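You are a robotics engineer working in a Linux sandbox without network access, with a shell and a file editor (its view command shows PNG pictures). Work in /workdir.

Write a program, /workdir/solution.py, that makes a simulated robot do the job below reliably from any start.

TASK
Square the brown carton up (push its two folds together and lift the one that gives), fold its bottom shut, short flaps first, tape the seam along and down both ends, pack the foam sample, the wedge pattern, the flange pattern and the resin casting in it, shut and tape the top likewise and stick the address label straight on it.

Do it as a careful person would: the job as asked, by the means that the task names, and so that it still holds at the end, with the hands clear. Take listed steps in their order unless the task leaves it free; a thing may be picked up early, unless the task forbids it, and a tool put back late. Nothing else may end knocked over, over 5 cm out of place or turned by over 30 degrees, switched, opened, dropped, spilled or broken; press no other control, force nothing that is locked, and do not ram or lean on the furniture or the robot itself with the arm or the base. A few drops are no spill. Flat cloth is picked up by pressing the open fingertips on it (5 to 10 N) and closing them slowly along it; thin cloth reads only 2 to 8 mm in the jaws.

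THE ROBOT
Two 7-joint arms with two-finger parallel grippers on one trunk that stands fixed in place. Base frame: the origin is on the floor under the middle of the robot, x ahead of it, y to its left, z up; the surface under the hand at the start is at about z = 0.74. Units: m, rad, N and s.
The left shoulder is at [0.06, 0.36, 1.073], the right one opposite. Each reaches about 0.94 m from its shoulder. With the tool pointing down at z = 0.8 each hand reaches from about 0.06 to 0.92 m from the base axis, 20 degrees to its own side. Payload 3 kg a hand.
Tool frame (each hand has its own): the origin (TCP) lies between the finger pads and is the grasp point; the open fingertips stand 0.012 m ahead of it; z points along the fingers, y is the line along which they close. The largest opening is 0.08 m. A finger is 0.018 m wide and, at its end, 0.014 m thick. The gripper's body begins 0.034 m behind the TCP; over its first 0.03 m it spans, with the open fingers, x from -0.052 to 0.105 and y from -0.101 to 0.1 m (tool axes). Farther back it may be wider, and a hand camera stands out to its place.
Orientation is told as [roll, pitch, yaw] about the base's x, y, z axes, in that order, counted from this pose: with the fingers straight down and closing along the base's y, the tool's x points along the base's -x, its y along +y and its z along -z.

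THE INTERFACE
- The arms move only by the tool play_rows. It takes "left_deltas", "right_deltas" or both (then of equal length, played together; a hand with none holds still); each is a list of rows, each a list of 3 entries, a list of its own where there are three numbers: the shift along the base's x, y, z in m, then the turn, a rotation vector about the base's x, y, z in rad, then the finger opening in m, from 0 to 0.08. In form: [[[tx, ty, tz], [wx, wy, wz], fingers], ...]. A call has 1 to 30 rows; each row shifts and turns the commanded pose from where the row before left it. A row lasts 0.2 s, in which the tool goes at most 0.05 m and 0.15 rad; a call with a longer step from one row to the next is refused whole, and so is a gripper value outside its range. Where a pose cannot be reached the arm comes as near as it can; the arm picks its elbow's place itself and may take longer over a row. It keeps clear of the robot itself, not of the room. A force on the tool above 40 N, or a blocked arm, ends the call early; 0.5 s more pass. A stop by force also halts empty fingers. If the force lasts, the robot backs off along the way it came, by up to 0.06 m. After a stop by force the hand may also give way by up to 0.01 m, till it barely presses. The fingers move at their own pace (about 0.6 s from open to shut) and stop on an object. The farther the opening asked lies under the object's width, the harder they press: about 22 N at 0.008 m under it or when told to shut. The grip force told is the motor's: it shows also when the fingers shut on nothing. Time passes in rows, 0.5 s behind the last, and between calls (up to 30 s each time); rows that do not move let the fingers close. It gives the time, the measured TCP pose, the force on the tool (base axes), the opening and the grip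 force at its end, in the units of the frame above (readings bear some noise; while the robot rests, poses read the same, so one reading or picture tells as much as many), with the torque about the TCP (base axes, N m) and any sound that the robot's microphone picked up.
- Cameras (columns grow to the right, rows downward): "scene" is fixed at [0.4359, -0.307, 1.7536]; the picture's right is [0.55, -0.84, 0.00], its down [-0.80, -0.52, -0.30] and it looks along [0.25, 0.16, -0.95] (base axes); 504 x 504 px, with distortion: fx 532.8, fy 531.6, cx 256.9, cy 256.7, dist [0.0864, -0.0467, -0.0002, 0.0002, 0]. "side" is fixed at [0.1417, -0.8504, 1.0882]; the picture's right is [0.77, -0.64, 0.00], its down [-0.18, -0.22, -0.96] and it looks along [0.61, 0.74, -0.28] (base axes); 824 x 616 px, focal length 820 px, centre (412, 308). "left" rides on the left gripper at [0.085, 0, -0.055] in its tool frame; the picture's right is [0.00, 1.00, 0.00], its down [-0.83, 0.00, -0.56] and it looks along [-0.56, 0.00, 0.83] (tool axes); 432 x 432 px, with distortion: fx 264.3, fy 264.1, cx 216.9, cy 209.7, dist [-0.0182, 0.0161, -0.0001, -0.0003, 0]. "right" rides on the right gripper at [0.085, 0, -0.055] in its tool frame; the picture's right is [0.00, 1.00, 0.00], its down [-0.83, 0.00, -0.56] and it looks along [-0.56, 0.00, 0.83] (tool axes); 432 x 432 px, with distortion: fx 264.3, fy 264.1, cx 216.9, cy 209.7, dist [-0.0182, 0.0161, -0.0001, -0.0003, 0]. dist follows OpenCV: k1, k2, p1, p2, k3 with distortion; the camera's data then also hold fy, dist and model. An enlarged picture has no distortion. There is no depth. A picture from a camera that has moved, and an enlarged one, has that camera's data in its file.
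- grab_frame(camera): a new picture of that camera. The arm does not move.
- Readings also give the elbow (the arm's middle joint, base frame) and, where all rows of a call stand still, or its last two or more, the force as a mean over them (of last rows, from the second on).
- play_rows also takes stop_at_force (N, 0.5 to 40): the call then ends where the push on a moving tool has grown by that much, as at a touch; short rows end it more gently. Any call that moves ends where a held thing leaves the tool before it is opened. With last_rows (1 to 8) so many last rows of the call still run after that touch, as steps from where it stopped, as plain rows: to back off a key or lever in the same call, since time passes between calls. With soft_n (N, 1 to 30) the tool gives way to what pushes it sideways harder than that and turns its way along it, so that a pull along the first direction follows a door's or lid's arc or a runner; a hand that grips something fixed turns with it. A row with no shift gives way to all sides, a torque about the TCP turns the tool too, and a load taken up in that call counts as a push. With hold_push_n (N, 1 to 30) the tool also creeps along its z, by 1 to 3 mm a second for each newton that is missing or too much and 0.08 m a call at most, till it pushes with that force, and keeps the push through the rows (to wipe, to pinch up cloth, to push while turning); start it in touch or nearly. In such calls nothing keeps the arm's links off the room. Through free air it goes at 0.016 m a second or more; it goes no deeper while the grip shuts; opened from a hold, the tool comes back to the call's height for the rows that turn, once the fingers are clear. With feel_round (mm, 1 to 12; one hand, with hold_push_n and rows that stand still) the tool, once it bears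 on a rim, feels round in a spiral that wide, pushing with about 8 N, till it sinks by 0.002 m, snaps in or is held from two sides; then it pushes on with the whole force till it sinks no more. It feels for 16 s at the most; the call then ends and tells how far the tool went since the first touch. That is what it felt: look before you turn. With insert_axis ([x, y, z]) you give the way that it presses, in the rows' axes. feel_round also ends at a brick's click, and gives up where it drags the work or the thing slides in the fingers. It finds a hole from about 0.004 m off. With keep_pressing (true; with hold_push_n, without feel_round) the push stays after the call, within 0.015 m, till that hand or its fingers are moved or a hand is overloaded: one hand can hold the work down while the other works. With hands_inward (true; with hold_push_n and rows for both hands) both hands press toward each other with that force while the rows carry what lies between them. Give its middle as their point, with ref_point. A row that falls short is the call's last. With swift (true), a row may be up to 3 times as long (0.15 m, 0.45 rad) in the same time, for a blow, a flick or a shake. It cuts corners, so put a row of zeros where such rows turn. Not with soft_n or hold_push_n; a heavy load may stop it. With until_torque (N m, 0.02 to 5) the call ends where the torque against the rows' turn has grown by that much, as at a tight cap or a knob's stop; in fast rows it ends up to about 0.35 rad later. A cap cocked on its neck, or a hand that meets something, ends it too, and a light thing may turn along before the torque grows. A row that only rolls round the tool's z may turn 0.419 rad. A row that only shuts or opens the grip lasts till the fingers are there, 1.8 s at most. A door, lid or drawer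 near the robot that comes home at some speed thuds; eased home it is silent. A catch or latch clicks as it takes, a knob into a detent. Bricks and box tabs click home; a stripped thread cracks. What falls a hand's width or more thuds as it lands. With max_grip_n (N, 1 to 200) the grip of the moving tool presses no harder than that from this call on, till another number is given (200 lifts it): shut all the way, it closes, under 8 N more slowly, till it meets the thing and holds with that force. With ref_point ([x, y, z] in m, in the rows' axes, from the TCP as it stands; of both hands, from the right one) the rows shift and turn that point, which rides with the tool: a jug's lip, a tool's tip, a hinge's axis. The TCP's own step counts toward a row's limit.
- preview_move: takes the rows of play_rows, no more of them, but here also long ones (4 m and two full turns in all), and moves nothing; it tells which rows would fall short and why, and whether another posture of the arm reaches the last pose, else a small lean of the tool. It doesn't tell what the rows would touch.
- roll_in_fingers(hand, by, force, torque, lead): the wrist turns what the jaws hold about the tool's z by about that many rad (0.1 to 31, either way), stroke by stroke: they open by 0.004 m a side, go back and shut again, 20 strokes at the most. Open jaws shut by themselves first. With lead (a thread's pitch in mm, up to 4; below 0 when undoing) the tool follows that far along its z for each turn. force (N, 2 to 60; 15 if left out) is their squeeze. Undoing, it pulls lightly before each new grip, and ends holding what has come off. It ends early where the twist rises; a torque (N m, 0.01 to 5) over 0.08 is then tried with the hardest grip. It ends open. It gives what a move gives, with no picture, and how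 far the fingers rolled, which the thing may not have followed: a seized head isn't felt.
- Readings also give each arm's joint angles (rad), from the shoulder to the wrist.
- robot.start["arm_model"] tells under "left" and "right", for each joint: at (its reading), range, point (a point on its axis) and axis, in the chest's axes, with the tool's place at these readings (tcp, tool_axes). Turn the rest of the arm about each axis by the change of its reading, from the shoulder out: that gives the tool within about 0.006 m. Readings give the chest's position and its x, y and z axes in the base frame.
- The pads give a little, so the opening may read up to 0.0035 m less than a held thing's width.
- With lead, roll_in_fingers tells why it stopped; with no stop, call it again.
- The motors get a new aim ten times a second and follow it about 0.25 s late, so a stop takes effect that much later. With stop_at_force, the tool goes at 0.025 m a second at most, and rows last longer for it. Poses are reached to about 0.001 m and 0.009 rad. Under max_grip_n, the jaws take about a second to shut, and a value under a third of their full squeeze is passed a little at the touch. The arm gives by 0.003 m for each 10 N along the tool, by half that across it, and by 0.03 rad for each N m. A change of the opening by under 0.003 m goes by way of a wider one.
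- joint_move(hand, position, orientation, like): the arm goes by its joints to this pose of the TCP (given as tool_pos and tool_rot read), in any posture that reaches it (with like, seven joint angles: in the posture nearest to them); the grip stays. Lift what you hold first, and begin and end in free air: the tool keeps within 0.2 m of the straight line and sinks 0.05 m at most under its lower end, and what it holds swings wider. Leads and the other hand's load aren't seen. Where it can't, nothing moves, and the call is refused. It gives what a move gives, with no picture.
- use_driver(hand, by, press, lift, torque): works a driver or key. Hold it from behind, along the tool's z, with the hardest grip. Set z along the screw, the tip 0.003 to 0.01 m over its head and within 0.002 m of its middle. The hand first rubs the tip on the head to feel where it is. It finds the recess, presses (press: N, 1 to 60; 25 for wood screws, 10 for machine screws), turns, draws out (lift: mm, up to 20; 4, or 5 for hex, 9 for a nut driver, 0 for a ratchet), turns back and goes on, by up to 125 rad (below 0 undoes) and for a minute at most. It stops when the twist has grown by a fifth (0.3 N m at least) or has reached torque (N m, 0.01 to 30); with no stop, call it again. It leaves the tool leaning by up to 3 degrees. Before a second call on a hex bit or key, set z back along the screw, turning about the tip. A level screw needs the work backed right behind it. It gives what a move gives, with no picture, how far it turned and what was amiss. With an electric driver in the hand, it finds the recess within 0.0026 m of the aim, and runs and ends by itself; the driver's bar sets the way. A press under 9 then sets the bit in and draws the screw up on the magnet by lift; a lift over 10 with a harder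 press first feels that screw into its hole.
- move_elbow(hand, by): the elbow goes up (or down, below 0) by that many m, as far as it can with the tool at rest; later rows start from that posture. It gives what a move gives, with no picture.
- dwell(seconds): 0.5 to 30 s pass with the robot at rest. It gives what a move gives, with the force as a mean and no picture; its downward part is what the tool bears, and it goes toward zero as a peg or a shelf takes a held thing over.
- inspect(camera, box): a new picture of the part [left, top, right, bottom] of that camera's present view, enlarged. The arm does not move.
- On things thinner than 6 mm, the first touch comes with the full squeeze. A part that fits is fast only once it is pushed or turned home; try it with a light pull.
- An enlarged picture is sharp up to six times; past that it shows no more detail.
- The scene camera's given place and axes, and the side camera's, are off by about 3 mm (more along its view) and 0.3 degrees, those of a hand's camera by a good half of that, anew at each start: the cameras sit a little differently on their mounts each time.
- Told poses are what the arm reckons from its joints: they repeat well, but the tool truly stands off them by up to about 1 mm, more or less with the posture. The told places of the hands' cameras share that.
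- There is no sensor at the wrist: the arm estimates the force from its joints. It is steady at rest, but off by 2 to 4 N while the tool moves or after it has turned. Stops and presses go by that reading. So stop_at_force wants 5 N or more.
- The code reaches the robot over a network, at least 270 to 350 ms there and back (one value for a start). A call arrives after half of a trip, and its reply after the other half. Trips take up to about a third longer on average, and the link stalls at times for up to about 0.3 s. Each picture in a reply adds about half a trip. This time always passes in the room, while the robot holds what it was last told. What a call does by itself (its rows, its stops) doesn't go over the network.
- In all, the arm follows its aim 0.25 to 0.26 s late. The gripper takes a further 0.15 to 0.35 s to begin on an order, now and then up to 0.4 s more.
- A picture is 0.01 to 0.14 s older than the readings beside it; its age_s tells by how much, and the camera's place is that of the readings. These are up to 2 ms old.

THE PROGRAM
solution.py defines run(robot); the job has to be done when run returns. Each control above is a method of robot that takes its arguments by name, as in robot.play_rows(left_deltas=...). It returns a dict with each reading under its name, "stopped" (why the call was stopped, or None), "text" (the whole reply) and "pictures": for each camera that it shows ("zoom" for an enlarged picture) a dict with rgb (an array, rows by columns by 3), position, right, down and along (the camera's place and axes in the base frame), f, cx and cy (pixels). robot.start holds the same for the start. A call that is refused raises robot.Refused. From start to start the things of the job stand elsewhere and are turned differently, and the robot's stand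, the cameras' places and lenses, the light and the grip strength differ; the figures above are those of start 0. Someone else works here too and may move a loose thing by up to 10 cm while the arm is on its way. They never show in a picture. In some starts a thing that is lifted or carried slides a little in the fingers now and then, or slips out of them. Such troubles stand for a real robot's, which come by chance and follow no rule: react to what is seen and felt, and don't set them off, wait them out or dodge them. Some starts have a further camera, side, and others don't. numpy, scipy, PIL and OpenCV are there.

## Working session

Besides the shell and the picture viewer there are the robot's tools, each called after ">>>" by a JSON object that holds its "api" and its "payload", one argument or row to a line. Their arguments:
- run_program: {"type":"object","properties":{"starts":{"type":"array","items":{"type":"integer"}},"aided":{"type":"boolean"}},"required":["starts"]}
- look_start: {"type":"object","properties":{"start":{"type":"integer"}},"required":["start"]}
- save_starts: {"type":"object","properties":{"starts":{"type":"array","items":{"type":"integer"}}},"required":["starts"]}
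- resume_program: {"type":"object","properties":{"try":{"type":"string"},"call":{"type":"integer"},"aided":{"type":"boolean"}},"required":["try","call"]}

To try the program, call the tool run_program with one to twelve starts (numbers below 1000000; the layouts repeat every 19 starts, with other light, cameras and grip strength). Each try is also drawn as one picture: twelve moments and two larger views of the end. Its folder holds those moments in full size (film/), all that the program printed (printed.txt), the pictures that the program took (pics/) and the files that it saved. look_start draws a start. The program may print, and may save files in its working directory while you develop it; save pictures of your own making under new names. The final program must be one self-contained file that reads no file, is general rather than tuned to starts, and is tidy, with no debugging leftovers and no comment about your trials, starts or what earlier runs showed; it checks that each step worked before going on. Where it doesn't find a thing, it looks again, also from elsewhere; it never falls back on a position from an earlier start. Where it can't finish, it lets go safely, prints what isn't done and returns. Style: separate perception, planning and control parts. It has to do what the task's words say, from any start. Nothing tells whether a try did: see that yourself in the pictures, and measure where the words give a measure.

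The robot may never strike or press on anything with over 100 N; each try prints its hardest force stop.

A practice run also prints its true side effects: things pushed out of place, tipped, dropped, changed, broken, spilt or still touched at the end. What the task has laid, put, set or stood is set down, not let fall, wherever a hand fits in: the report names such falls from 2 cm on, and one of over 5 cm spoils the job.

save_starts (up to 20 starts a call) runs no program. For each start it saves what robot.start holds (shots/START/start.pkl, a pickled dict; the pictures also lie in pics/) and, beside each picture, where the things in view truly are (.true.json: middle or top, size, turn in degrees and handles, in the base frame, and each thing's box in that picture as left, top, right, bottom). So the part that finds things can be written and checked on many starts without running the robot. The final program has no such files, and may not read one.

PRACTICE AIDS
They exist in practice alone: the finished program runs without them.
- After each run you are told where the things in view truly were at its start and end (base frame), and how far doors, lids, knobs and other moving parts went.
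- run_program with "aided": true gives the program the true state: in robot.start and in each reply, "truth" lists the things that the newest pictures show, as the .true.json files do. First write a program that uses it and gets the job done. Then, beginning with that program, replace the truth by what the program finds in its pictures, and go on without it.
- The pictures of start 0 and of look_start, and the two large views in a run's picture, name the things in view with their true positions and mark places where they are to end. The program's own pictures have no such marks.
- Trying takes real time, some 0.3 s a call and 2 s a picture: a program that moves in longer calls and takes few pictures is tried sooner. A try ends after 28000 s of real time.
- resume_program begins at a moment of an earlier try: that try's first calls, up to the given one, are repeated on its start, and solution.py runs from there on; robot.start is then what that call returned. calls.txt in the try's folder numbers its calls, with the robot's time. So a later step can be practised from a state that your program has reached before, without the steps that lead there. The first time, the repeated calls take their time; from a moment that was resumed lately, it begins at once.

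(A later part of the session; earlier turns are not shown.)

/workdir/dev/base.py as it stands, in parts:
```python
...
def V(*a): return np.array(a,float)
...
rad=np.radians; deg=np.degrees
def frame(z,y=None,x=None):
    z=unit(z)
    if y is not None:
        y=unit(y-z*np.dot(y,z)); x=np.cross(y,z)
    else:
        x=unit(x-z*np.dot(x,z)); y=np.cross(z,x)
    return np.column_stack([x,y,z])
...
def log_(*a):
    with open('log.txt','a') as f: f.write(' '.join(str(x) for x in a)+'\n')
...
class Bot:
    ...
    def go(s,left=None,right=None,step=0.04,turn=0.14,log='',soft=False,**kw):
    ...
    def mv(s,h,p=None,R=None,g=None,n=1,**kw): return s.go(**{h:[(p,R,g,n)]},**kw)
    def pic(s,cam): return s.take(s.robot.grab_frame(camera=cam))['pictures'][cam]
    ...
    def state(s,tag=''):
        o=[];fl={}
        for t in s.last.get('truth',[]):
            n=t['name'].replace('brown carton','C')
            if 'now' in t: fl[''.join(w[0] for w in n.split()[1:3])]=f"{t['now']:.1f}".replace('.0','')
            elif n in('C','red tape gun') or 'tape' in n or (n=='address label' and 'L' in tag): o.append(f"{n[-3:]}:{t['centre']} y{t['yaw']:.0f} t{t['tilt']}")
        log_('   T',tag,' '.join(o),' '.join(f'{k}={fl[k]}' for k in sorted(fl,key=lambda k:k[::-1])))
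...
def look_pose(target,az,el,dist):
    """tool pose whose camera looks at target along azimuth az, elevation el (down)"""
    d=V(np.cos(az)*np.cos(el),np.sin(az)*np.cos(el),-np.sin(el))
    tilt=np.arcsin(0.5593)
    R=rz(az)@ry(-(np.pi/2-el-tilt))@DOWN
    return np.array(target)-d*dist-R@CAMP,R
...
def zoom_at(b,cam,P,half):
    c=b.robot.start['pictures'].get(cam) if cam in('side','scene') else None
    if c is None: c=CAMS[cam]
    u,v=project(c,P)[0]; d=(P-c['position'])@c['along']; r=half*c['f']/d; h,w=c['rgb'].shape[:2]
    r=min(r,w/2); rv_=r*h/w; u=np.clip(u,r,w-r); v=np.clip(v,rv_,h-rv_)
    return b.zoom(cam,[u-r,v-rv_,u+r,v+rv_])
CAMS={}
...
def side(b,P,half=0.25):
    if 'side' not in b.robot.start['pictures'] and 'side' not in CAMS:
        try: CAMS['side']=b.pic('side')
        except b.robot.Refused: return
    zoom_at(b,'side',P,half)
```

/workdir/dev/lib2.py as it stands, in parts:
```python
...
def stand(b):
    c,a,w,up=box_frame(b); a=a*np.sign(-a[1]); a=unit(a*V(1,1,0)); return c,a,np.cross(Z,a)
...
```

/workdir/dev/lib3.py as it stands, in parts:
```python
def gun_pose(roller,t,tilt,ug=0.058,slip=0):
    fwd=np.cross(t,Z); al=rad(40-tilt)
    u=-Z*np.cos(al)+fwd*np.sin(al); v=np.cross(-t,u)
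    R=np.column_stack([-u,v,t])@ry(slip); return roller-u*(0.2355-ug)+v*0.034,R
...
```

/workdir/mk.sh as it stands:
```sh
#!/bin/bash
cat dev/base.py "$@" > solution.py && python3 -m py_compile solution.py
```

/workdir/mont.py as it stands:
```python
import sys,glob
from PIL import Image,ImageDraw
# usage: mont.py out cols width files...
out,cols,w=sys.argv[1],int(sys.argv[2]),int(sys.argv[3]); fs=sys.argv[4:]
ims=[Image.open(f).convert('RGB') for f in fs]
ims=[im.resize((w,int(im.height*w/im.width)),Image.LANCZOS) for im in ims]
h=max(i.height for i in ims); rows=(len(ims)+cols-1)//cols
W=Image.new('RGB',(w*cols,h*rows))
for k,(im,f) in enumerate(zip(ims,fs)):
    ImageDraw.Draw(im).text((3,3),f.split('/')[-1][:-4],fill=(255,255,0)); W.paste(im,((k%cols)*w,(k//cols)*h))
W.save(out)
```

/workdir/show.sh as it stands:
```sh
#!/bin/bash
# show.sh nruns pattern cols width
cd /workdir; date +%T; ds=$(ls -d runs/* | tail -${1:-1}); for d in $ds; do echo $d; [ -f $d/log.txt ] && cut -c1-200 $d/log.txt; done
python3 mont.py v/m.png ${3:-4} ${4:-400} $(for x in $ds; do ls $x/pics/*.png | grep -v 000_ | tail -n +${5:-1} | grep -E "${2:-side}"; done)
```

View /workdir/v/m.png

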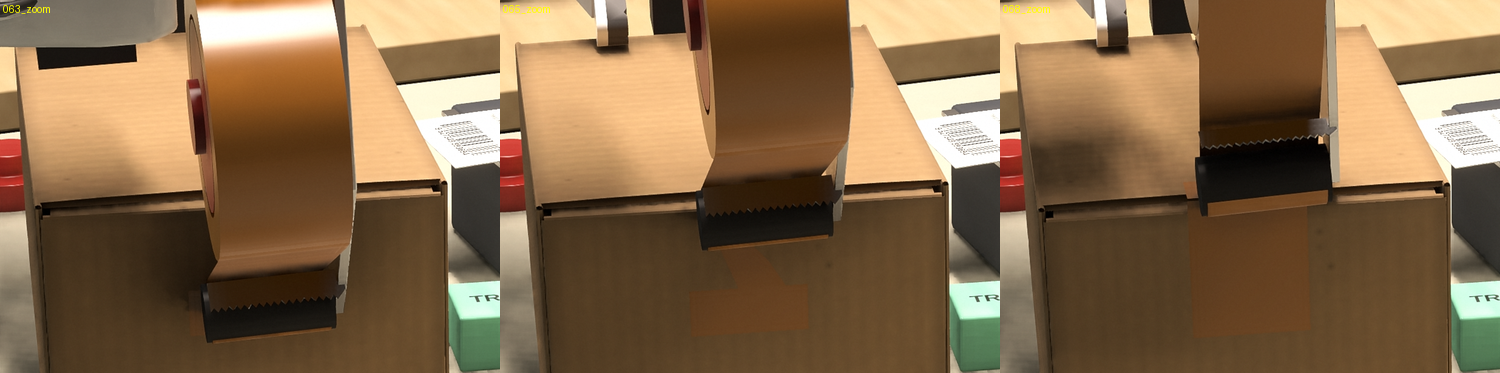

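```bash
cd /workdir; cat > dev/e6.py <<'E'
def main(b,n):
    b.pic('scene'); c,a,w=stand(b); b.showq=False
    top=c[2]+0.0515; E=c+a*0.1135; E[2]=top; F=E-a*0.227; sl=rad(1)
    G=lambda P,t:gun_pose(P,w,t,0.059,sl)
    b.go(right=[G(E-a*0.05+Z*0.005,45)+(None,4),(None,None,None,2)]); b.state('45')
    b.go(right=[G(E-a*0.09+Z*0.005,45)+(None,6),(None,None,None,2)]); b.state('45')
    p=b.cmd['left'][0]; b.go(left=[(p+Z*0.02,None,None,3),(p+Z*0.04-a*0.1,),(p+Z*0.15-a*0.35+w*0.05,)]); b.state('left gone')
    b.go(right=[G(E-a*0.16+Z*0.005,45)+(None,8),(None,None,None,2)]); b.state('45')
    b.go(right=[G(F+Z*0.005,40)+(None,8),(None,None,None,2)]); b.state('edge'); side(b,c+Z*0.05,0.2)
    b.go(right=[G(F+0.005*(-a*np.sin(k)+Z*np.cos(k)),40-k*42)+(None,2) for k in np.linspace(0,np.pi/2,7)[1:]]); b.state('round')
    b.go(right=[G(F-a*0.005-Z*0.045,-26)+(None,8),(None,None,None,2)]); b.state('down')
    log_([t['name'] for t in b.last['truth']])
    p,R=look_pose(F-Z*0.02,rad(-125),rad(25),0.3); b.mv('left',p,R,soft=True); b.pic('left')
    for t in(-10,5,20):
        b.go(right=[G(F-a*0.007-Z*0.045,t)+(None,4),(None,None,None,2)]); b.state(str(t))
    b.pic('left')
E
./mk.sh dev/lib1.py dev/lib2.py dev/lib3.py dev/e6.py
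```

```text
(no output)
```

>>> {"api": "resume_program", "payload": {
  "try": "024_start3",
  "call": 47,
  "aided": true
}}

```text
start 3: the program ran to its end; ended at 165 s after 10 calls; force stops 1, the hardest at 48 N; side effects: tape gun is still touched; parcel front bottom is still touched; picture: runs/025_start3/film.png
truly, at the start (base frame, m): brown carton middle [0.65, -0.22, 0.742], turned -90.0 degrees; foam sample middle [0.761, -0.072, 0.755], turned -11.0 degrees; brown carton inside top [0.608, -0.22, 0.823], turned -90.0 degrees; wedge pattern middle [0.612, 0.115, 0.753], turned -134.0 degrees; flange pattern middle [0.59, -0.012, 0.755], turned 66.0 degrees; resin casting middle [0.489, 0.086, 0.757], turned 122.0 degrees; address label middle [0.805, 0.04, 0.815], turned -90.0 degrees; brown carton back bottom flap middle [0.561, -0.38, 0.751], turned to 0.0 degrees (shut 90.0, open 0.0); brown carton right bottom flap middle [0.565, -0.41, 0.745], turned to -0.0 degrees (shut 90.0, open 0.0); brown carton back wall middle [0.65, -0.38, 0.751], turned to 178.0 degrees (shut 90.0, open 0.0); brown carton right wall middle [0.65, -0.41, 0.745], turned to 2.0 degrees (shut 90.0, open 0.0); brown carton front bottom flap middle [0.561, -0.22, 0.742], turned to 0.0 degrees (shut 90.0, open 0.0); brown carton left bottom flap middle [0.565, -0.19, 0.748], turned to 0.0 degrees (shut 90.0, open 0.0); brown carton back top flap middle [0.739, -0.38, 0.751], turned to 0.0 degrees (shut 90.0, open 0.0); brown carton right top flap middle [0.735, -0.41, 0.745], turned to -0.0 degrees (shut 90.0, open 0.0); brown carton left wall middle [0.65, -0.19, 0.748], turned to 2.0 degrees (shut 90.0, open 0.0)
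truly, at the end (base frame, m): brown carton middle [0.536, 0.1, 0.869], turned -94.0 degrees; foam sample middle [0.761, -0.072, 0.755], turned -11.0 degrees; brown carton inside top [0.617, 0.094, 0.911], turned -94.0 degrees; flange pattern middle [0.56, 0.241, 0.755], turned 67.0 degrees; resin casting middle [0.489, 0.086, 0.757], turned 122.0 degrees; address label middle [0.805, 0.04, 0.815], turned -90.0 degrees; red tape gun middle [0.626, 0.058, 1.01], turned -95.0 degrees; brown carton back bottom flap middle [0.658, 0.087, 0.917], turned to 89.8 degrees (shut 90.0, open 0.0); brown carton front bottom flap middle [0.576, 0.097, 0.917], turned to 90.0 degrees (shut 90.0, open 0.0); brown carton left bottom flap middle [0.621, 0.163, 0.913], turned to 89.7 degrees (shut 90.0, open 0.0); brown carton right bottom flap middle [0.613, 0.021, 0.913], turned to 89.7 degrees (shut 90.0, open 0.0); brown carton back wall middle [0.699, 0.084, 0.869], turned to 91.6 degrees (shut 90.0, open 0.0); brown carton left wall middle [0.625, 0.204, 0.869], turned to 88.4 degrees (shut 90.0, open 0.0); brown carton right wall middle [0.609, -0.02, 0.869], turned to 88.4 degrees (shut 90.0, open 0.0); brown carton back top flap middle [0.698, 0.084, 0.78], turned to 0.3 degrees (shut 90.0, open 0.0); brown carton left top flap middle [0.625, 0.204, 0.784], turned to 0.1 degrees (shut 90.0, open 0.0)
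truly, parts that move: brown carton back bottom flap turns from 90 (shut) to 0 (open) degrees: 0 at the start, 0 to 90 on the way, 89.8 at the end; brown carton right bottom flap turns from 90 (shut) to 0 (open) degrees: -0 at the start, -0 to 89.7 on the way, 89.7 at the end; brown carton back wall turns from 90 (shut) to 0 (open) degrees: 178 at the start, 91.5 to 178 on the way, 91.6 at the end; brown carton right wall turns from 90 (shut) to 0 (open) degrees: 2 at the start, 2 to 88.4 on the way, 88.4 at the end; brown carton front bottom flap turns from 90 (shut) to 0 (open) degrees: 0 at the start, 0 to 90 on the way, 90 at the end; brown carton left bottom flap turns from 90 (shut) to 0 (open) degrees: 0 at the start, 0 to 89.7 on the way, 89.7 at the end; brown carton back top flap turns from 90 (shut) to 0 (open) degrees: 0 at the start, 0 to 0.9 on the way, 0.3 at the end; brown carton right top flap turns from 90 (shut) to 0 (open) degrees: -0 at the start, -0 to -0 on the way, 0 at the end
```

```bash
cd /workdir; ./show.sh 1 'zoom|left' 3 500 2; tail -2 runs/025*/calls.txt
```

```text
06:47:57
runs/025_start3
[145]  r p561,-262,1098 e-0.7,-0.6,-0.6 a6 F3,-2,-4 M-0.8,-0.1,-0.4 w29.0  
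   > heard: rip
   T 45 C:[0.501, -0.134, 0.869] y-99 t90 gun:[0.558, -0.288, 1.064] y-91 t92 bb=90 fb=90 lb=89.7 rb=89.7 bt=0.8 ft=1 lt=0 bw=91.6 lw=88.4 rw=88.4
[147]  r p569,-224,1098 e0.2,-2.0,-0.6 a20 F1,-7,-6 M-1.2,-0.1,-0.0 w33.0  
   T 45 C:[0.508, -0.13, 0.872] y-96 t90 gun:[0.566, -0.256, 1.066] y-85 t96 bb=90 fb=90 lb=89.7 rb=89.7 bt=0.9 ft=1 lt=0 bw=91.5 lw=88.5
[151]  l p705,278,1082 e-0.7,-1.9,-2.6 a4 F-3,1,4 M0.4,-0.3,-0.2 w59.7  
   T left gone C:[0.519, -0.025, 0.869] y-98 t90 gun:[0.57, -0.233, 1.049] y40 t95 bb=89.8 fb=89.8 lb=89.7 rb=89.7 lt=-0 rt=0 bw=91.6 lw=88.4 rw=88.4
[155]  r p580,-153,1098 e-0.5,0.1,-0.8 a23 F4,3,-6 M0.1,-0.3,-0.3 w22.0  
   T 45 C:[0.526, 0.035, 0.869] y-96 t90 gun:[0.581, -0.166, 1.049] y40 t95 bb=89.8 fb=89.8 lb=89.7 rb=89.7 lt=0 rt=0 bw=91.6 lw=88.4 rw=88.4
[158]  r p594,-72,1101 e-0.6,0.2,-0.6 a24 F4,1,-5 M0.3,-0.1,-0.1 w22.0  
   T edge C:[0.536, 0.099, 0.869] y-95 t90 gun:[0.595, -0.089, 1.054] y5 t95 bb=89.8 fb=89.8 lb=89.7 rb=89.7 lt=0.1 rt=0 bw=91.6 lw=88.4 rw=88.4
[162]  r p627,112,1022 e-0.4,0.3,-1.1 a26 F2,2,-4 M0.5,-0.1,-0.1 w22.0  
   T round C:[0.536, 0.099, 0.869] y-95 t90 gun:[0.622, 0.061, 1.018] y-94 t92 bb=89.8 fb=89.8 lb=89.7 rb=89.7 bt=0.7 lt=0.1 bw=91.6 lw=88.4 rw=88.4
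[164]  r p631,110,1014 e4.0,-1.9,35.9 a36 F2,2,4 M0.1,-0.1,-0.1 w22.0  STOP stopped in row 7 (right hand): the force on the tool passed its limit 
   T abort C:[0.535, 0.1, 0.869] y-94 t90 gun:[0.626, 0.058, 1.01] y-95 t91 bb=89.8 fb=90 lb=89.7 rb=89.7 bt=-0 lt=0.1 bw=91.6 lw=88.4 rw=88.4
wall 88.61320352554321
56 162.3 s play_rows
57 164.4 s play_rows
```

View /workdir/v/m.png

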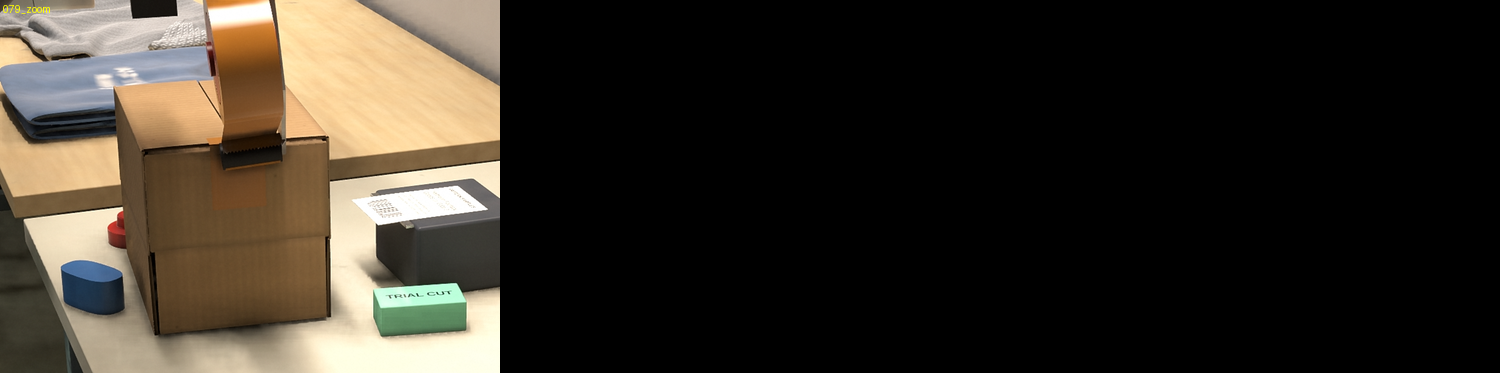

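```bash
cd /workdir
python3 - <<'E'
s=open('dev/e6.py').read()
i=s.index("    b.go(right=[G(E-a*0.05+Z*0.005,45)"); j=s.index("    p=b.cmd['left'][0]")
s=s[:i]+'''    b.go(right=[G(E+a*0.002+Z*0.002,42)+(None,8),G(E-a*0.002+Z*0.0105,40)+(None,3),G(E-a*0.015+Z*0.0105,35)+(None,3)]); b.state('corner')
    b.go(right=[G(E-a*0.04+Z*0.007,22)+(None,5),(None,None,None,2)]); b.state('22'); side(b,E,0.12)
    b.go(right=[G(E-a*0.06+Z*0.007,22)+(None,4),(None,None,None,2)]); b.state('22')
    if b.r['right_gripper_width']>0.026: return
'''+s[j:]
s=s.replace("G(E-a*0.16+Z*0.005,45)+(None,8),(None,None,None,2)]); b.state('45')","G(E-a*0.12+Z*0.007,22)+(None,8),(None,None,None,2)]); b.state('22')\n    if np.linalg.norm(stand(b)[0]-c)>0.02: side(b,c,0.2); return")
s=s.replace("G(F+Z*0.005,40)","G(F+Z*0.007,22)").replace("G(F+0.005*(-a*np.sin(k)+Z*np.cos(k)),40-k*42)","G(F+0.009*(-a*np.sin(k)+Z*np.cos(k)),22-k*30)").replace("F-a*0.005-Z*0.045,-26","F-a*0.009-Z*0.045,-26").replace("F-a*0.007-Z*0.045,t","F-a*0.009-Z*0.045,t")
open('dev/e6.py','w').write(s)
E
./mk.sh dev/lib1.py dev/lib2.py dev/lib3.py dev/e6.py
```

```text
(no output)
```

>>> {"api": "resume_program", "payload": {
  "try": "024_start3",
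  "call": 43,
  "aided": true
}}

```text
start 3: the program ran to its end; ended at 168 s after 16 calls; force stops 1, the hardest at 41 N; side effects: tape gun is still touched; picture: runs/026_start3/film.png
truly, at the start (base frame, m): brown carton middle [0.65, -0.22, 0.742], turned -90.0 degrees; foam sample middle [0.761, -0.072, 0.755], turned -11.0 degrees; brown carton inside top [0.608, -0.22, 0.823], turned -90.0 degrees; wedge pattern middle [0.612, 0.115, 0.753], turned -134.0 degrees; flange pattern middle [0.59, -0.012, 0.755], turned 66.0 degrees; resin casting middle [0.489, 0.086, 0.757], turned 122.0 degrees; address label middle [0.805, 0.04, 0.815], turned -90.0 degrees; brown carton back bottom flap middle [0.561, -0.38, 0.751], turned to 0.0 degrees (shut 90.0, open 0.0); brown carton right bottom flap middle [0.565, -0.41, 0.745], turned to -0.0 degrees (shut 90.0, open 0.0); brown carton back wall middle [0.65, -0.38, 0.751], turned to 178.0 degrees (shut 90.0, open 0.0); brown carton right wall middle [0.65, -0.41, 0.745], turned to 2.0 degrees (shut 90.0, open 0.0); brown carton front bottom flap middle [0.561, -0.22, 0.742], turned to 0.0 degrees (shut 90.0, open 0.0); brown carton left bottom flap middle [0.565, -0.19, 0.748], turned to 0.0 degrees (shut 90.0, open 0.0); brown carton back top flap middle [0.739, -0.38, 0.751], turned to 0.0 degrees (shut 90.0, open 0.0); brown carton right top flap middle [0.735, -0.41, 0.745], turned to -0.0 degrees (shut 90.0, open 0.0); brown carton left wall middle [0.65, -0.19, 0.748], turned to 2.0 degrees (shut 90.0, open 0.0)
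truly, at the end (base frame, m): brown carton middle [0.491, -0.177, 0.869], turned -97.0 degrees; foam sample middle [0.761, -0.072, 0.755], turned -11.0 degrees; brown carton inside top [0.572, -0.187, 0.911], turned -97.0 degrees; wedge pattern middle [0.612, 0.115, 0.753], turned -134.0 degrees; flange pattern middle [0.56, 0.241, 0.755], turned 66.0 degrees; resin casting middle [0.489, 0.086, 0.757], turned 122.0 degrees; address label middle [0.805, 0.04, 0.815], turned -90.0 degrees; red tape gun middle [0.612, 0.046, 1.005], turned -96.0 degrees; brown carton left wall middle [0.587, -0.079, 0.869], turned to 88.3 degrees (shut 90.0, open 0.0); brown carton left bottom flap middle [0.58, -0.119, 0.913], turned to 90.0 degrees (shut 90.0, open 0.0); brown carton left top flap middle [0.587, -0.079, 0.784], turned to 0.0 degrees (shut 90.0, open 0.0); brown carton front bottom flap middle [0.532, -0.182, 0.917], turned to 90.3 degrees (shut 90.0, open 0.0); label feeder middle [0.831, 0.04, 0.777], turned -90.0 degrees; brown carton back bottom flap middle [0.613, -0.197, 0.917], turned to 90.0 degrees (shut 90.0, open 0.0); brown carton back wall middle [0.653, -0.203, 0.869], turned to 91.7 degrees (shut 90.0, open 0.0); brown carton right bottom flap middle [0.564, -0.26, 0.913], turned to 90.0 degrees (shut 90.0, open 0.0)
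truly, parts that move: brown carton back bottom flap turns from 90 (shut) to 0 (open) degrees: 0 at the start, 0 to 90 on the way, 90 at the end; brown carton right bottom flap turns from 90 (shut) to 0 (open) degrees: -0 at the start, -0 to 90 on the way, 90 at the end; brown carton back wall turns from 90 (shut) to 0 (open) degrees: 178 at the start, 91.6 to 178 on the way, 91.7 at the end; brown carton right wall turns from 90 (shut) to 0 (open) degrees: 2 at the start, 2 to 88.4 on the way, 88.3 at the end; brown carton front bottom flap turns from 90 (shut) to 0 (open) degrees: 0 at the start, 0 to 90.3 on the way, 90.3 at the end; brown carton left bottom flap turns from 90 (shut) to 0 (open) degrees: 0 at the start, 0 to 90 on the way, 90 at the end; brown carton back top flap turns from 90 (shut) to 0 (open) degrees: 0 at the start, 0 to 0.7 on the way, 0.6 at the end; brown carton right top flap turns from 90 (shut) to 0 (open) degrees: -0 at the start, -0 to -0 on the way, -0 at the end
```

```bash
cd /workdir; ./show.sh 1 'zoom|left' 3 500 2; tail -2 runs/026*/calls.txt
```

```text
06:52:03
runs/026_start3
[139]  r p560,-265,1111 e0.3,0.4,0.9 a19 F3,0,-6 M0.1,-0.3,0.0 w22.0  
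   > heard: rip
   T corner C:[0.5, -0.135, 0.869] y-100 t90 gun:[0.558, -0.285, 1.077] y-73 t92 bb=89.8 fb=90 lb=89.7 rb=89.7 bt=0.7 ft=1.3 lt=0 bw=91.7 lw=88.3
[142]  r p572,-200,1109 e0.8,0.6,2.9 a11 F2,-0,3 M-0.1,-0.1,0.0 w22.0  
   > heard: rip
   T 22 C:[0.5, -0.135, 0.869] y-100 t90 gun:[0.569, -0.228, 1.081] y-93 t92 bb=90 fb=90.3 lb=90 rb=90 bt=0.7 ft=1.3 lt=0 bw=91.7 lw=88.3
[145]  r p576,-181,1109 e1.0,0.3,2.9 a11 F2,0,3 M-0.1,-0.1,-0.1 w22.0  
   > heard: rip
   T 22 C:[0.5, -0.135, 0.869] y-100 t90 gun:[0.573, -0.208, 1.081] y-92 t92 bb=90 fb=90.3 lb=90 rb=90 bt=0.6 ft=1.3 lt=0 bw=91.7 lw=88.3
[149]  l p705,278,1081 e-0.7,-2.2,-3.3 a2 F-2,-1,4 M0.5,-0.3,-0.3 w59.7  
   > heard: rip
   T left gone C:[0.5, -0.135, 0.869] y-100 t90 gun:[0.573, -0.208, 1.081] y-92 t92 bb=90 fb=90.3 lb=90 rb=90 bt=0.6 rt=-0 bw=91.7 lw=88.3 rw=88.3
[152]  r p586,-121,1109 e0.9,1.4,2.9 a12 F3,1,2 M-0.1,-0.2,-0.1 w22.0  
   > heard: rip
   T 22 C:[0.5, -0.135, 0.869] y-100 t90 gun:[0.583, -0.148, 1.081] y-93 t92 bb=90 fb=90.3 lb=90 rb=90 ft=1.3 lt=0 bw=91.7 lw=88.3 rw=88.3
[155]  r p604,-16,1106 e0.1,0.7,-0.2 a23 F4,4,-3 M0.4,-0.1,-0.3 w22.0  
   > heard: rip, rip
   T edge C:[0.5, -0.135, 0.869] y-100 t90 gun:[0.601, -0.043, 1.078] y-93 t92 bb=90 fb=90.3 lb=90 rb=90 ft=1.3 lt=0 bw=91.7 lw=88.3 rw=88.3
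[158]  r p628,114,1026 e1.0,0.6,0.5 a20 F2,3,-5 M0.6,-0.3,-0.1 w22.0  
   T round C:[0.5, -0.136, 0.869] y-100 t90 gun:[0.623, 0.075, 1.027] y-98 t91 bb=90 fb=90.3 lb=90 rb=90 ft=1.3 lt=0 bw=91.7 lw=88.3
[161]  r p628,116,979 e0.8,0.5,0.9 a17 F2,4,-4 M0.4,-0.2,-0.3 w22.0  
   T down C:[0.5, -0.137, 0.869] y-100 t90 gun:[0.622, 0.077, 0.981] y-98 t91 bb=90 fb=90.3 lb=90 bt=0.6 ft=1.3 lt=0 bw=91.7 lw=88.3
['brown carton', 'foam sample', 'brown carton inside', 'flange pattern', 'resin casting', 'address label', 'red tape gun', 'brown carton left wall', 'brown carton left bottom flap', 'brown carton left
[164]  l p697,101,1021 e-0.7,-0.1,-3.1 a4 F-4,-2,6 M0.5,-0.7,-0.5 w59.7  
[166]  r p620,88,1009 e-1.5,6.4,-6.4 a56 F10,20,-22 M-1.6,0.3,-0.4 w27.0  
   T -10 C:[0.493, -0.17, 0.869] y-98 t90 gun:[0.615, 0.05, 1.012] y-97 t91 bb=90 fb=90.3 lb=90 rb=90 lt=0 bw=91.7 lw=88.3
[168]  r p616,86,1007 e2.1,44.1,-32.4 a330 F6,9,-14 M-0.5,-0.1,-0.1 w24.0  STOP stopped in row 2 (right hand): the force on the tool passed its limit 
   T abort C:[0.491, -0.177, 0.869] y-97 t90 gun:[0.612, 0.046, 1.005] y-96 t90 bb=90 fb=90.3 lb=90 rb=90 lt=0 bw=91.7 lw=88.3
wall 108.86881160736084
58 166.4 s play_rows
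59 167.6 s play_rows
```

View /workdir/v/m.png

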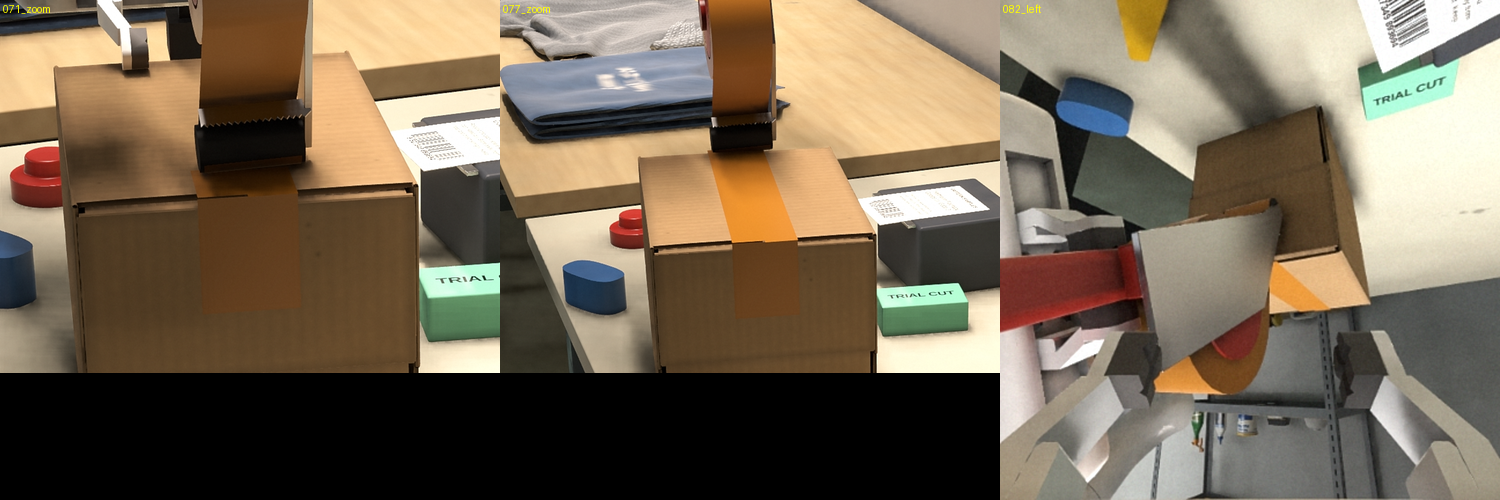

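```bash
cd /workdir; tail -7 runs/026*/calls.txt; cat > dev/e6.py <<'E'
def main(b,n):
    b.pic('scene'); c,a,w=stand(b); b.showq=False
    top=c[2]+0.0515; E=c+a*0.1135; E[2]=top; F=E-a*0.227; sl=rad(1)
    G=lambda P,t:gun_pose(P,w,t,0.059,sl)
    for t in(-14,-4,6,16):
        b.go(right=[G(F-a*0.011-Z*0.045,t)+(None,4),(None,None,None,2)]); b.state(str(t))
    b.go(right=[G(F-a*0.04-Z*0.05,16)+(None,6),(None,None,None,2)]); b.state('away')
    p,R=look_pose(F-Z*0.03,rad(-120),rad(25),0.4); b.mv('left',p,R,soft=True); c1=b.pic('left'); CAMS['left']=c1; zoom_at(b,'left',F-Z*0.02,0.1)
    b.go(right=[G(F-a*0.05+Z*0.03,30)+(None,8),G(F-a*0.0+Z*0.07,40)+(None,8)]); b.state('away'); zoom_at(b,'left',F-Z*0.02,0.1)
E
./mk.sh dev/lib1.py dev/lib2.py dev/lib3.py dev/e6.py
```

```text
53 154.9 s inspect
54 158.4 s play_rows
55 161.2 s play_rows
56 163.8 s play_rows
57 164.2 s grab_frame
58 166.4 s play_rows
59 167.6 s play_rows
```

>>> {"api": "resume_program", "payload": {
  "try": "026_start3",
  "call": 55,
  "aided": true
}}

```text
start 3: the program ran to its end; ended at 180 s after 11 calls; force stops 0; side effects: tape gun is still touched; picture: runs/027_start3/film.png
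truly, at the start (base frame, m): brown carton middle [0.65, -0.22, 0.742], turned -90.0 degrees; foam sample middle [0.761, -0.072, 0.755], turned -11.0 degrees; brown carton inside top [0.608, -0.22, 0.823], turned -90.0 degrees; wedge pattern middle [0.612, 0.115, 0.753], turned -134.0 degrees; flange pattern middle [0.59, -0.012, 0.755], turned 66.0 degrees; resin casting middle [0.489, 0.086, 0.757], turned 122.0 degrees; address label middle [0.805, 0.04, 0.815], turned -90.0 degrees; brown carton back bottom flap middle [0.561, -0.38, 0.751], turned to 0.0 degrees (shut 90.0, open 0.0); brown carton right bottom flap middle [0.565, -0.41, 0.745], turned to -0.0 degrees (shut 90.0, open 0.0); brown carton back wall middle [0.65, -0.38, 0.751], turned to 178.0 degrees (shut 90.0, open 0.0); brown carton right wall middle [0.65, -0.41, 0.745], turned to 2.0 degrees (shut 90.0, open 0.0); brown carton front bottom flap middle [0.561, -0.22, 0.742], turned to 0.0 degrees (shut 90.0, open 0.0); brown carton left bottom flap middle [0.565, -0.19, 0.748], turned to 0.0 degrees (shut 90.0, open 0.0); brown carton back top flap middle [0.739, -0.38, 0.751], turned to 0.0 degrees (shut 90.0, open 0.0); brown carton right top flap middle [0.735, -0.41, 0.745], turned to -0.0 degrees (shut 90.0, open 0.0); brown carton left wall middle [0.65, -0.19, 0.748], turned to 2.0 degrees (shut 90.0, open 0.0)
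truly, at the end (base frame, m): brown carton middle [0.497, -0.149, 0.869], turned -99.0 degrees; foam sample middle [0.761, -0.072, 0.755], turned -11.0 degrees; brown carton inside top [0.578, -0.162, 0.911], turned -99.0 degrees; wedge pattern middle [0.612, 0.115, 0.753], turned -134.0 degrees; flange pattern middle [0.56, 0.241, 0.755], turned 66.0 degrees; resin casting middle [0.489, 0.086, 0.757], turned 122.0 degrees; address label middle [0.805, 0.04, 0.815], turned -90.0 degrees; red tape gun middle [0.592, -0.092, 1.132], turned -8.0 degrees; brown carton left bottom flap middle [0.588, -0.094, 0.913], turned to 90.0 degrees (shut 90.0, open 0.0); brown carton front bottom flap middle [0.538, -0.155, 0.917], turned to 90.3 degrees (shut 90.0, open 0.0); brown carton back bottom flap middle [0.618, -0.173, 0.917], turned to 90.0 degrees (shut 90.0, open 0.0); brown carton left wall middle [0.595, -0.053, 0.869], turned to 88.3 degrees (shut 90.0, open 0.0); brown carton right bottom flap middle [0.568, -0.235, 0.913], turned to 90.0 degrees (shut 90.0, open 0.0); brown carton back wall middle [0.658, -0.179, 0.869], turned to 91.7 degrees (shut 90.0, open 0.0); label feeder middle [0.831, 0.04, 0.777], turned -90.0 degrees; brown carton right wall middle [0.561, -0.275, 0.869], turned to 88.3 degrees (shut 90.0, open 0.0)
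truly, parts that move: brown carton back bottom flap turns from 90 (shut) to 0 (open) degrees: 0 at the start, 0 to 90 on the way, 90 at the end; brown carton right bottom flap turns from 90 (shut) to 0 (open) degrees: -0 at the start, -0 to 90 on the way, 90 at the end; brown carton back wall turns from 90 (shut) to 0 (open) degrees: 178 at the start, 91.7 to 178 on the way, 91.7 at the end; brown carton right wall turns from 90 (shut) to 0 (open) degrees: 2 at the start, 2 to 88.3 on the way, 88.3 at the end; brown carton front bottom flap turns from 90 (shut) to 0 (open) degrees: 0 at the start, 0 to 90.3 on the way, 90.3 at the end; brown carton left bottom flap turns from 90 (shut) to 0 (open) degrees: 0 at the start, 0 to 90 on the way, 90 at the end; brown carton back top flap turns from 90 (shut) to 0 (open) degrees: 0 at the start, 0 to 0.7 on the way, 0.6 at the end; brown carton right top flap turns from 90 (shut) to 0 (open) degrees: -0 at the start, -0 to -0 on the way, -0 at the end
```

```bash
cd /workdir; ./show.sh 1 'zoom|left' 3 500 2; tail -2 runs/027*/calls.txt
```

```text
06:56:56
runs/027_start3
[164]  r p623,90,1007 e-0.0,-0.0,0.3 a3 F3,2,-6 M0.5,-0.3,-0.1 w22.0  
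   T -14 C:[0.499, -0.141, 0.869] y-99 t90 gun:[0.618, 0.051, 1.001] y-98 t91 bb=90 fb=90.3 lb=90 rb=90 lt=0 bw=91.7 lw=88.3
[166]  r p619,66,1026 e-0.0,-0.1,0.1 a4 F3,4,-5 M0.3,-0.2,-0.3 w22.0  
   T -4 C:[0.499, -0.142, 0.869] y-99 t90 gun:[0.614, 0.029, 1.014] y-97 t91 bb=90 fb=90.3 lb=90 rb=90 lt=0 bw=91.7 lw=88.3
[168]  r p614,39,1041 e-0.1,0.4,-0.0 a4 F3,3,-7 M0.3,-0.4,-0.1 w22.0  
   T 6 C:[0.498, -0.145, 0.869] y-99 t90 gun:[0.609, 0.005, 1.022] y-96 t92 bb=90 fb=90.3 lb=90 rb=90 ft=1.3 lt=0 bw=91.7 lw=88.3
[170]  r p608,9,1051 e-0.7,0.2,0.4 a2 F4,3,-7 M0.3,-0.4,-0.2 w22.0  
   > heard: snap
   T 16 C:[0.497, -0.149, 0.869] y-99 t90 gun:[0.604, -0.021, 1.026] y-95 t92 bb=90 fb=90.3 lb=90 rb=90 ft=1.3 lt=0 bw=91.7 lw=88.3
[172]  r p613,38,1046 e-0.4,0.3,0.3 a2 F3,3,-6 M0.3,-0.4,-0.3 w22.0  
   T away C:[0.497, -0.149, 0.869] y-99 t90 gun:[0.61, 0.008, 1.021] y-95 t92 bb=90 fb=90.3 lb=90 rb=90 ft=1.3 lt=0 bw=91.7 lw=88.3
[174]  l p731,186,1056 e0.4,1.1,-0.5 a3 F-3,-1,5 M0.4,-0.5,-0.5 w59.7  
[179]  r p594,-74,1167 e-0.3,1.2,0.0 a5 F3,4,-6 M0.2,-0.2,-0.4 w22.0  
   T away C:[0.497, -0.149, 0.869] y-99 t90 gun:[0.592, -0.092, 1.132] y-8 t92 bb=90 fb=90.3 lb=90 rb=90 bw=91.7 lw=88.3 rw=88.3
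wall 53.733548164367676
65 179.1 s play_rows
66 179.5 s inspect
```

View /workdir/v/m.png

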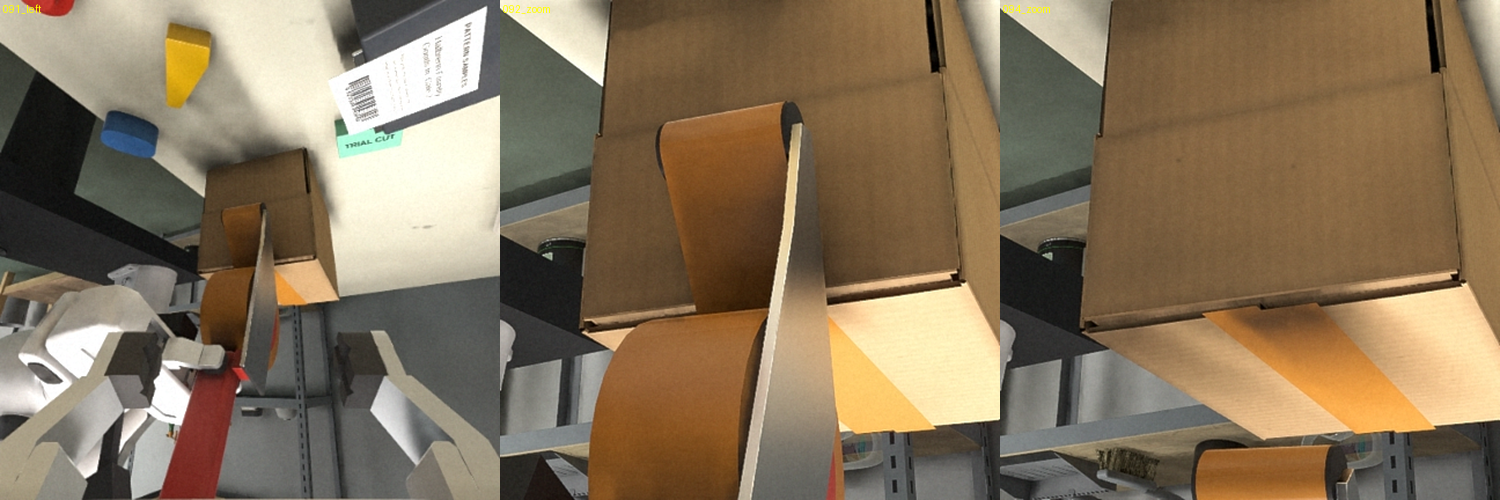

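```bash
cd /workdir
cat > dev/e6.py <<'E'
def main(b,n):
    b.pic('scene'); c,a,w=stand(b); b.showq=True
    top=c[2]+0.0515; E=c+a*0.1135; E[2]=top; F=E-a*0.227; sl=rad(1)
    G=lambda P,t:gun_pose(P,w,t,0.059,sl)
    b.go(right=[G(F-a*0.014-Z*0.008,-36)+(None,4)]); log_(b.r['right_elbow'])
    R=frame(-Z,x=w); p=c-a*0.02+w*0.05; p[2]=top+0.012
    way=[(V(0.66,0.2,1.12),R,0.0),(V(0.66,0.0,1.1),),(p+Z*0.13,),(p+Z*0.02,),(p,None,None,3),(p-Z*0.005,None,None,3)]
    b.go(left=way[:2],soft=True); b.go(left=way[2:],soft=True); log_(b.r['left_elbow'],b.r['right_elbow']); b.state('held'); b.pic('side'); b.pic('scene')
    if b.short: return
    for d in(0.011,0.0095,0.008):
        b.go(right=[G(F-a*d-Z*0.008,-36)+(None,2),(None,None,None,3)]); b.state(str(d))
    b.go(right=[G(F-a*0.008-Z*0.055,-36)+(None,8),(None,None,None,2)]); b.state('down')
    b.go(right=[G(F-a*0.012-Z*0.055,-36)+(None,2)])
    b.go(left=[(p+Z*0.02,None,None,2)]+way[:3][::-1])
    b.go(right=[G(F-a*0.012-Z*0.055,t) for t in range(-30,19,6)]); b.state('cut')
    b.go(right=[G(F-a*0.04-Z*0.05,16)+(None,3),G(F-a*0.05+Z*0.03,30)+(None,4),G(F+a*0.05+Z*0.07,40)+(None,4)]); b.state('away')
    p,R=look_pose(F-Z*0.03,rad(-120),rad(25),0.4); b.mv('left',p,R,soft=True); c1=b.pic('left'); CAMS['left']=c1; zoom_at(b,'left',F-Z*0.02,0.1)
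E
./mk.sh dev/lib1.py dev/lib2.py dev/lib3.py dev/e6.py
```

```text
(no output)
```

>>> {"api": "resume_program", "payload": {
  "try": "026_start3",
  "call": 54,
  "aided": true
}}

```text
start 3: the program ran to its end; ended at 196 s after 17 calls; force stops 0; side effects: tape gun is still touched; picture: runs/028_start3/film.png
truly, at the start (base frame, m): brown carton middle [0.65, -0.22, 0.742], turned -90.0 degrees; foam sample middle [0.761, -0.072, 0.755], turned -11.0 degrees; brown carton inside top [0.608, -0.22, 0.823], turned -90.0 degrees; wedge pattern middle [0.612, 0.115, 0.753], turned -134.0 degrees; flange pattern middle [0.59, -0.012, 0.755], turned 66.0 degrees; resin casting middle [0.489, 0.086, 0.757], turned 122.0 degrees; address label middle [0.805, 0.04, 0.815], turned -90.0 degrees; brown carton back bottom flap middle [0.561, -0.38, 0.751], turned to 0.0 degrees (shut 90.0, open 0.0); brown carton right bottom flap middle [0.565, -0.41, 0.745], turned to -0.0 degrees (shut 90.0, open 0.0); brown carton back wall middle [0.65, -0.38, 0.751], turned to 178.0 degrees (shut 90.0, open 0.0); brown carton right wall middle [0.65, -0.41, 0.745], turned to 2.0 degrees (shut 90.0, open 0.0); brown carton front bottom flap middle [0.561, -0.22, 0.742], turned to 0.0 degrees (shut 90.0, open 0.0); brown carton left bottom flap middle [0.565, -0.19, 0.748], turned to 0.0 degrees (shut 90.0, open 0.0); brown carton back top flap middle [0.739, -0.38, 0.751], turned to 0.0 degrees (shut 90.0, open 0.0); brown carton right top flap middle [0.735, -0.41, 0.745], turned to -0.0 degrees (shut 90.0, open 0.0); brown carton left wall middle [0.65, -0.19, 0.748], turned to 2.0 degrees (shut 90.0, open 0.0)
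truly, at the end (base frame, m): brown carton middle [0.497, -0.155, 0.869], turned -98.0 degrees; foam sample middle [0.761, -0.072, 0.755], turned -11.0 degrees; brown carton inside top [0.577, -0.166, 0.911], turned -98.0 degrees; wedge pattern middle [0.612, 0.115, 0.753], turned -134.0 degrees; flange pattern middle [0.56, 0.241, 0.755], turned 66.0 degrees; resin casting middle [0.489, 0.086, 0.757], turned 122.0 degrees; address label middle [0.805, 0.04, 0.815], turned -90.0 degrees; red tape gun middle [0.583, -0.141, 1.132], turned -20.0 degrees; brown carton left bottom flap middle [0.586, -0.098, 0.913], turned to 89.9 degrees (shut 90.0, open 0.0); brown carton front bottom flap middle [0.537, -0.161, 0.917], turned to 90.2 degrees (shut 90.0, open 0.0); brown carton back bottom flap middle [0.618, -0.177, 0.917], turned to 90.0 degrees (shut 90.0, open 0.0); brown carton right bottom flap middle [0.568, -0.239, 0.913], turned to 89.9 degrees (shut 90.0, open 0.0); brown carton left wall middle [0.593, -0.058, 0.869], turned to 88.3 degrees (shut 90.0, open 0.0); brown carton back wall middle [0.658, -0.182, 0.869], turned to 91.7 degrees (shut 90.0, open 0.0); label feeder middle [0.831, 0.04, 0.777], turned -90.0 degrees; brown carton right wall middle [0.562, -0.279, 0.869], turned to 88.3 degrees (shut 90.0, open 0.0)
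truly, parts that move: brown carton back bottom flap turns from 90 (shut) to 0 (open) degrees: 0 at the start, 0 to 90 on the way, 90 at the end; brown carton right bottom flap turns from 90 (shut) to 0 (open) degrees: -0 at the start, -0 to 90 on the way, 89.9 at the end; brown carton back wall turns from 90 (shut) to 0 (open) degrees: 178 at the start, 91.7 to 178 on the way, 91.7 at the end; brown carton right wall turns from 90 (shut) to 0 (open) degrees: 2 at the start, 2 to 88.3 on the way, 88.3 at the end; brown carton front bottom flap turns from 90 (shut) to 0 (open) degrees: 0 at the start, 0 to 90.3 on the way, 90.2 at the end; brown carton left bottom flap turns from 90 (shut) to 0 (open) degrees: 0 at the start, 0 to 90 on the way, 89.9 at the end; brown carton back top flap turns from 90 (shut) to 0 (open) degrees: 0 at the start, 0 to 0.9 on the way, 0.7 at the end; brown carton right top flap turns from 90 (shut) to 0 (open) degrees: -0 at the start, -0 to -0 on the way, -0 at the end
```

```bash
cd /workdir; ./show.sh 1 'zoom|side|scene' 3 600 2; tail -2 runs/028*/calls.txt
```

```text
07:02:36
runs/028_start3
[161]  r p630,133,988 e-0.7,-0.5,-0.5 a4 F1,3,-4 M0.3,-0.2,-0.1 w22.0 q-1.7,-0.8,2.4,1.7,-1.6,0.9,-2.0 
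[0.14, -0.093, 1.244]
[167]  l p660,2,1100 e0.4,1.7,0.2 a8 F-3,-2,7 M0.3,-0.5,-0.8 w0.0 q-0.2,0.8,1.2,1.3,-0.8,1.5,-2.4 
[170]  l p634,-140,931 e0.9,1.9,3.9 a4 F-3,-2,14 M0.2,-0.5,-0.6 w0.0 q0.2,1.1,1.0,1.1,-0.9,1.3,-2.2 
[0.3478, 0.2439, 1.1751] [0.1391, -0.0931, 1.2439]
   T held C:[0.5, -0.138, 0.869] y-100 t90 gun:[0.625, 0.094, 0.997] y-98 t91 bb=90 fb=90.3 lb=90 rb=90 bt=0.7 bw=91.7 lw=88.3 rw=88.3
[173]  r p629,132,988 e-0.7,0.9,0.2 a4 F4,8,-5 M0.5,-0.3,-0.4 w22.0 q-1.7,-0.8,2.4,1.7,-1.6,0.9,-2.0 
   T 0.011 C:[0.5, -0.138, 0.869] y-100 t90 gun:[0.624, 0.093, 0.997] y-98 t91 bb=90 fb=90.3 lb=90 rb=90 bt=0.6 bw=91.7 lw=88.3 rw=88.3
[175]  r p629,130,989 e-0.7,1.2,0.4 a5 F2,8,-5 M0.6,-0.3,-0.4 w22.0 q-1.7,-0.8,2.4,1.7,-1.6,0.9,-2.0 
   > heard: rip
   T 0.0095 C:[0.5, -0.139, 0.869] y-99 t90 gun:[0.624, 0.092, 0.997] y-98 t91 bb=90 fb=90.3 lb=90 rb=90 bt=0.8 bw=91.7 lw=88.3 rw=88.3
[177]  r p629,130,988 e-0.7,1.9,0.0 a5 F2,7,-6 M0.6,-0.4,-0.3 w22.0 q-1.7,-0.8,2.4,1.7,-1.6,0.9,-2.0 
   T 0.008 C:[0.499, -0.14, 0.869] y-99 t90 gun:[0.624, 0.091, 0.997] y-98 t91 bb=90 fb=90.2 lb=90 rb=90 bt=0.8 bw=91.7 lw=88.3 rw=88.3
[180]  r p629,129,941 e-0.4,1.2,-0.1 a4 F3,5,-3 M0.6,-0.1,-0.1 w22.0 q-1.7,-0.9,2.4,1.7,-1.6,0.9,-1.9 
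   > heard: rip
   T down C:[0.499, -0.141, 0.869] y-99 t90 gun:[0.624, 0.091, 0.95] y-98 t91 bb=90 fb=90.2 lb=89.9 rb=89.9 bt=0.9 bw=91.7 lw=88.3 rw=88.3
[181]  r p630,131,941 e-0.7,-0.2,0.1 a2 F2,0,-5 M0.4,-0.2,0.1 w22.0 q-1.7,-0.9,2.4,1.7,-1.6,0.9,-1.9 
[186]  l p660,199,1120 e0.5,-1.0,-0.3 a3 F-3,-2,6 M0.2,-0.5,-0.8 w0.0 q-0.8,0.7,1.5,1.6,-0.7,1.5,-2.6 
[188]  r p607,5,1042 e-0.9,0.3,-0.2 a5 F5,3,-6 M0.4,-0.3,-0.2 w22.0 q-1.5,-0.4,2.3,2.1,-1.9,1.0,-0.9 
   T cut C:[0.497, -0.155, 0.869] y-98 t90 gun:[0.604, -0.024, 1.016] y-95 t92 bb=90 fb=90.2 lb=89.9 rb=89.9 bt=0.7 lt=0 bw=91.7 lw=88.3
[191]  r p585,-123,1167 e-0.6,0.1,-0.1 a11 F3,3,-6 M0.3,-0.3,-0.1 w22.0 q-1.5,0.3,2.2,2.4,-2.2,1.2,-0.9 
   > heard: snap
   T away C:[0.497, -0.155, 0.869] y-98 t90 gun:[0.583, -0.141, 1.132] y-19 t92 bb=90 fb=90.2 lb=89.9 rb=89.9 lt=0 bw=91.7 lw=88.3 rw=88.3
[194]  l p731,184,1056 e0.8,-1.4,0.2 a6 F-3,-1,5 M0.4,-0.5,-0.5 w0.0 q-0.6,1.0,1.2,1.2,-0.3,1.5,-1.7 
wall 55.629833698272705
70 194.8 s grab_frame
71 195.3 s inspect
```

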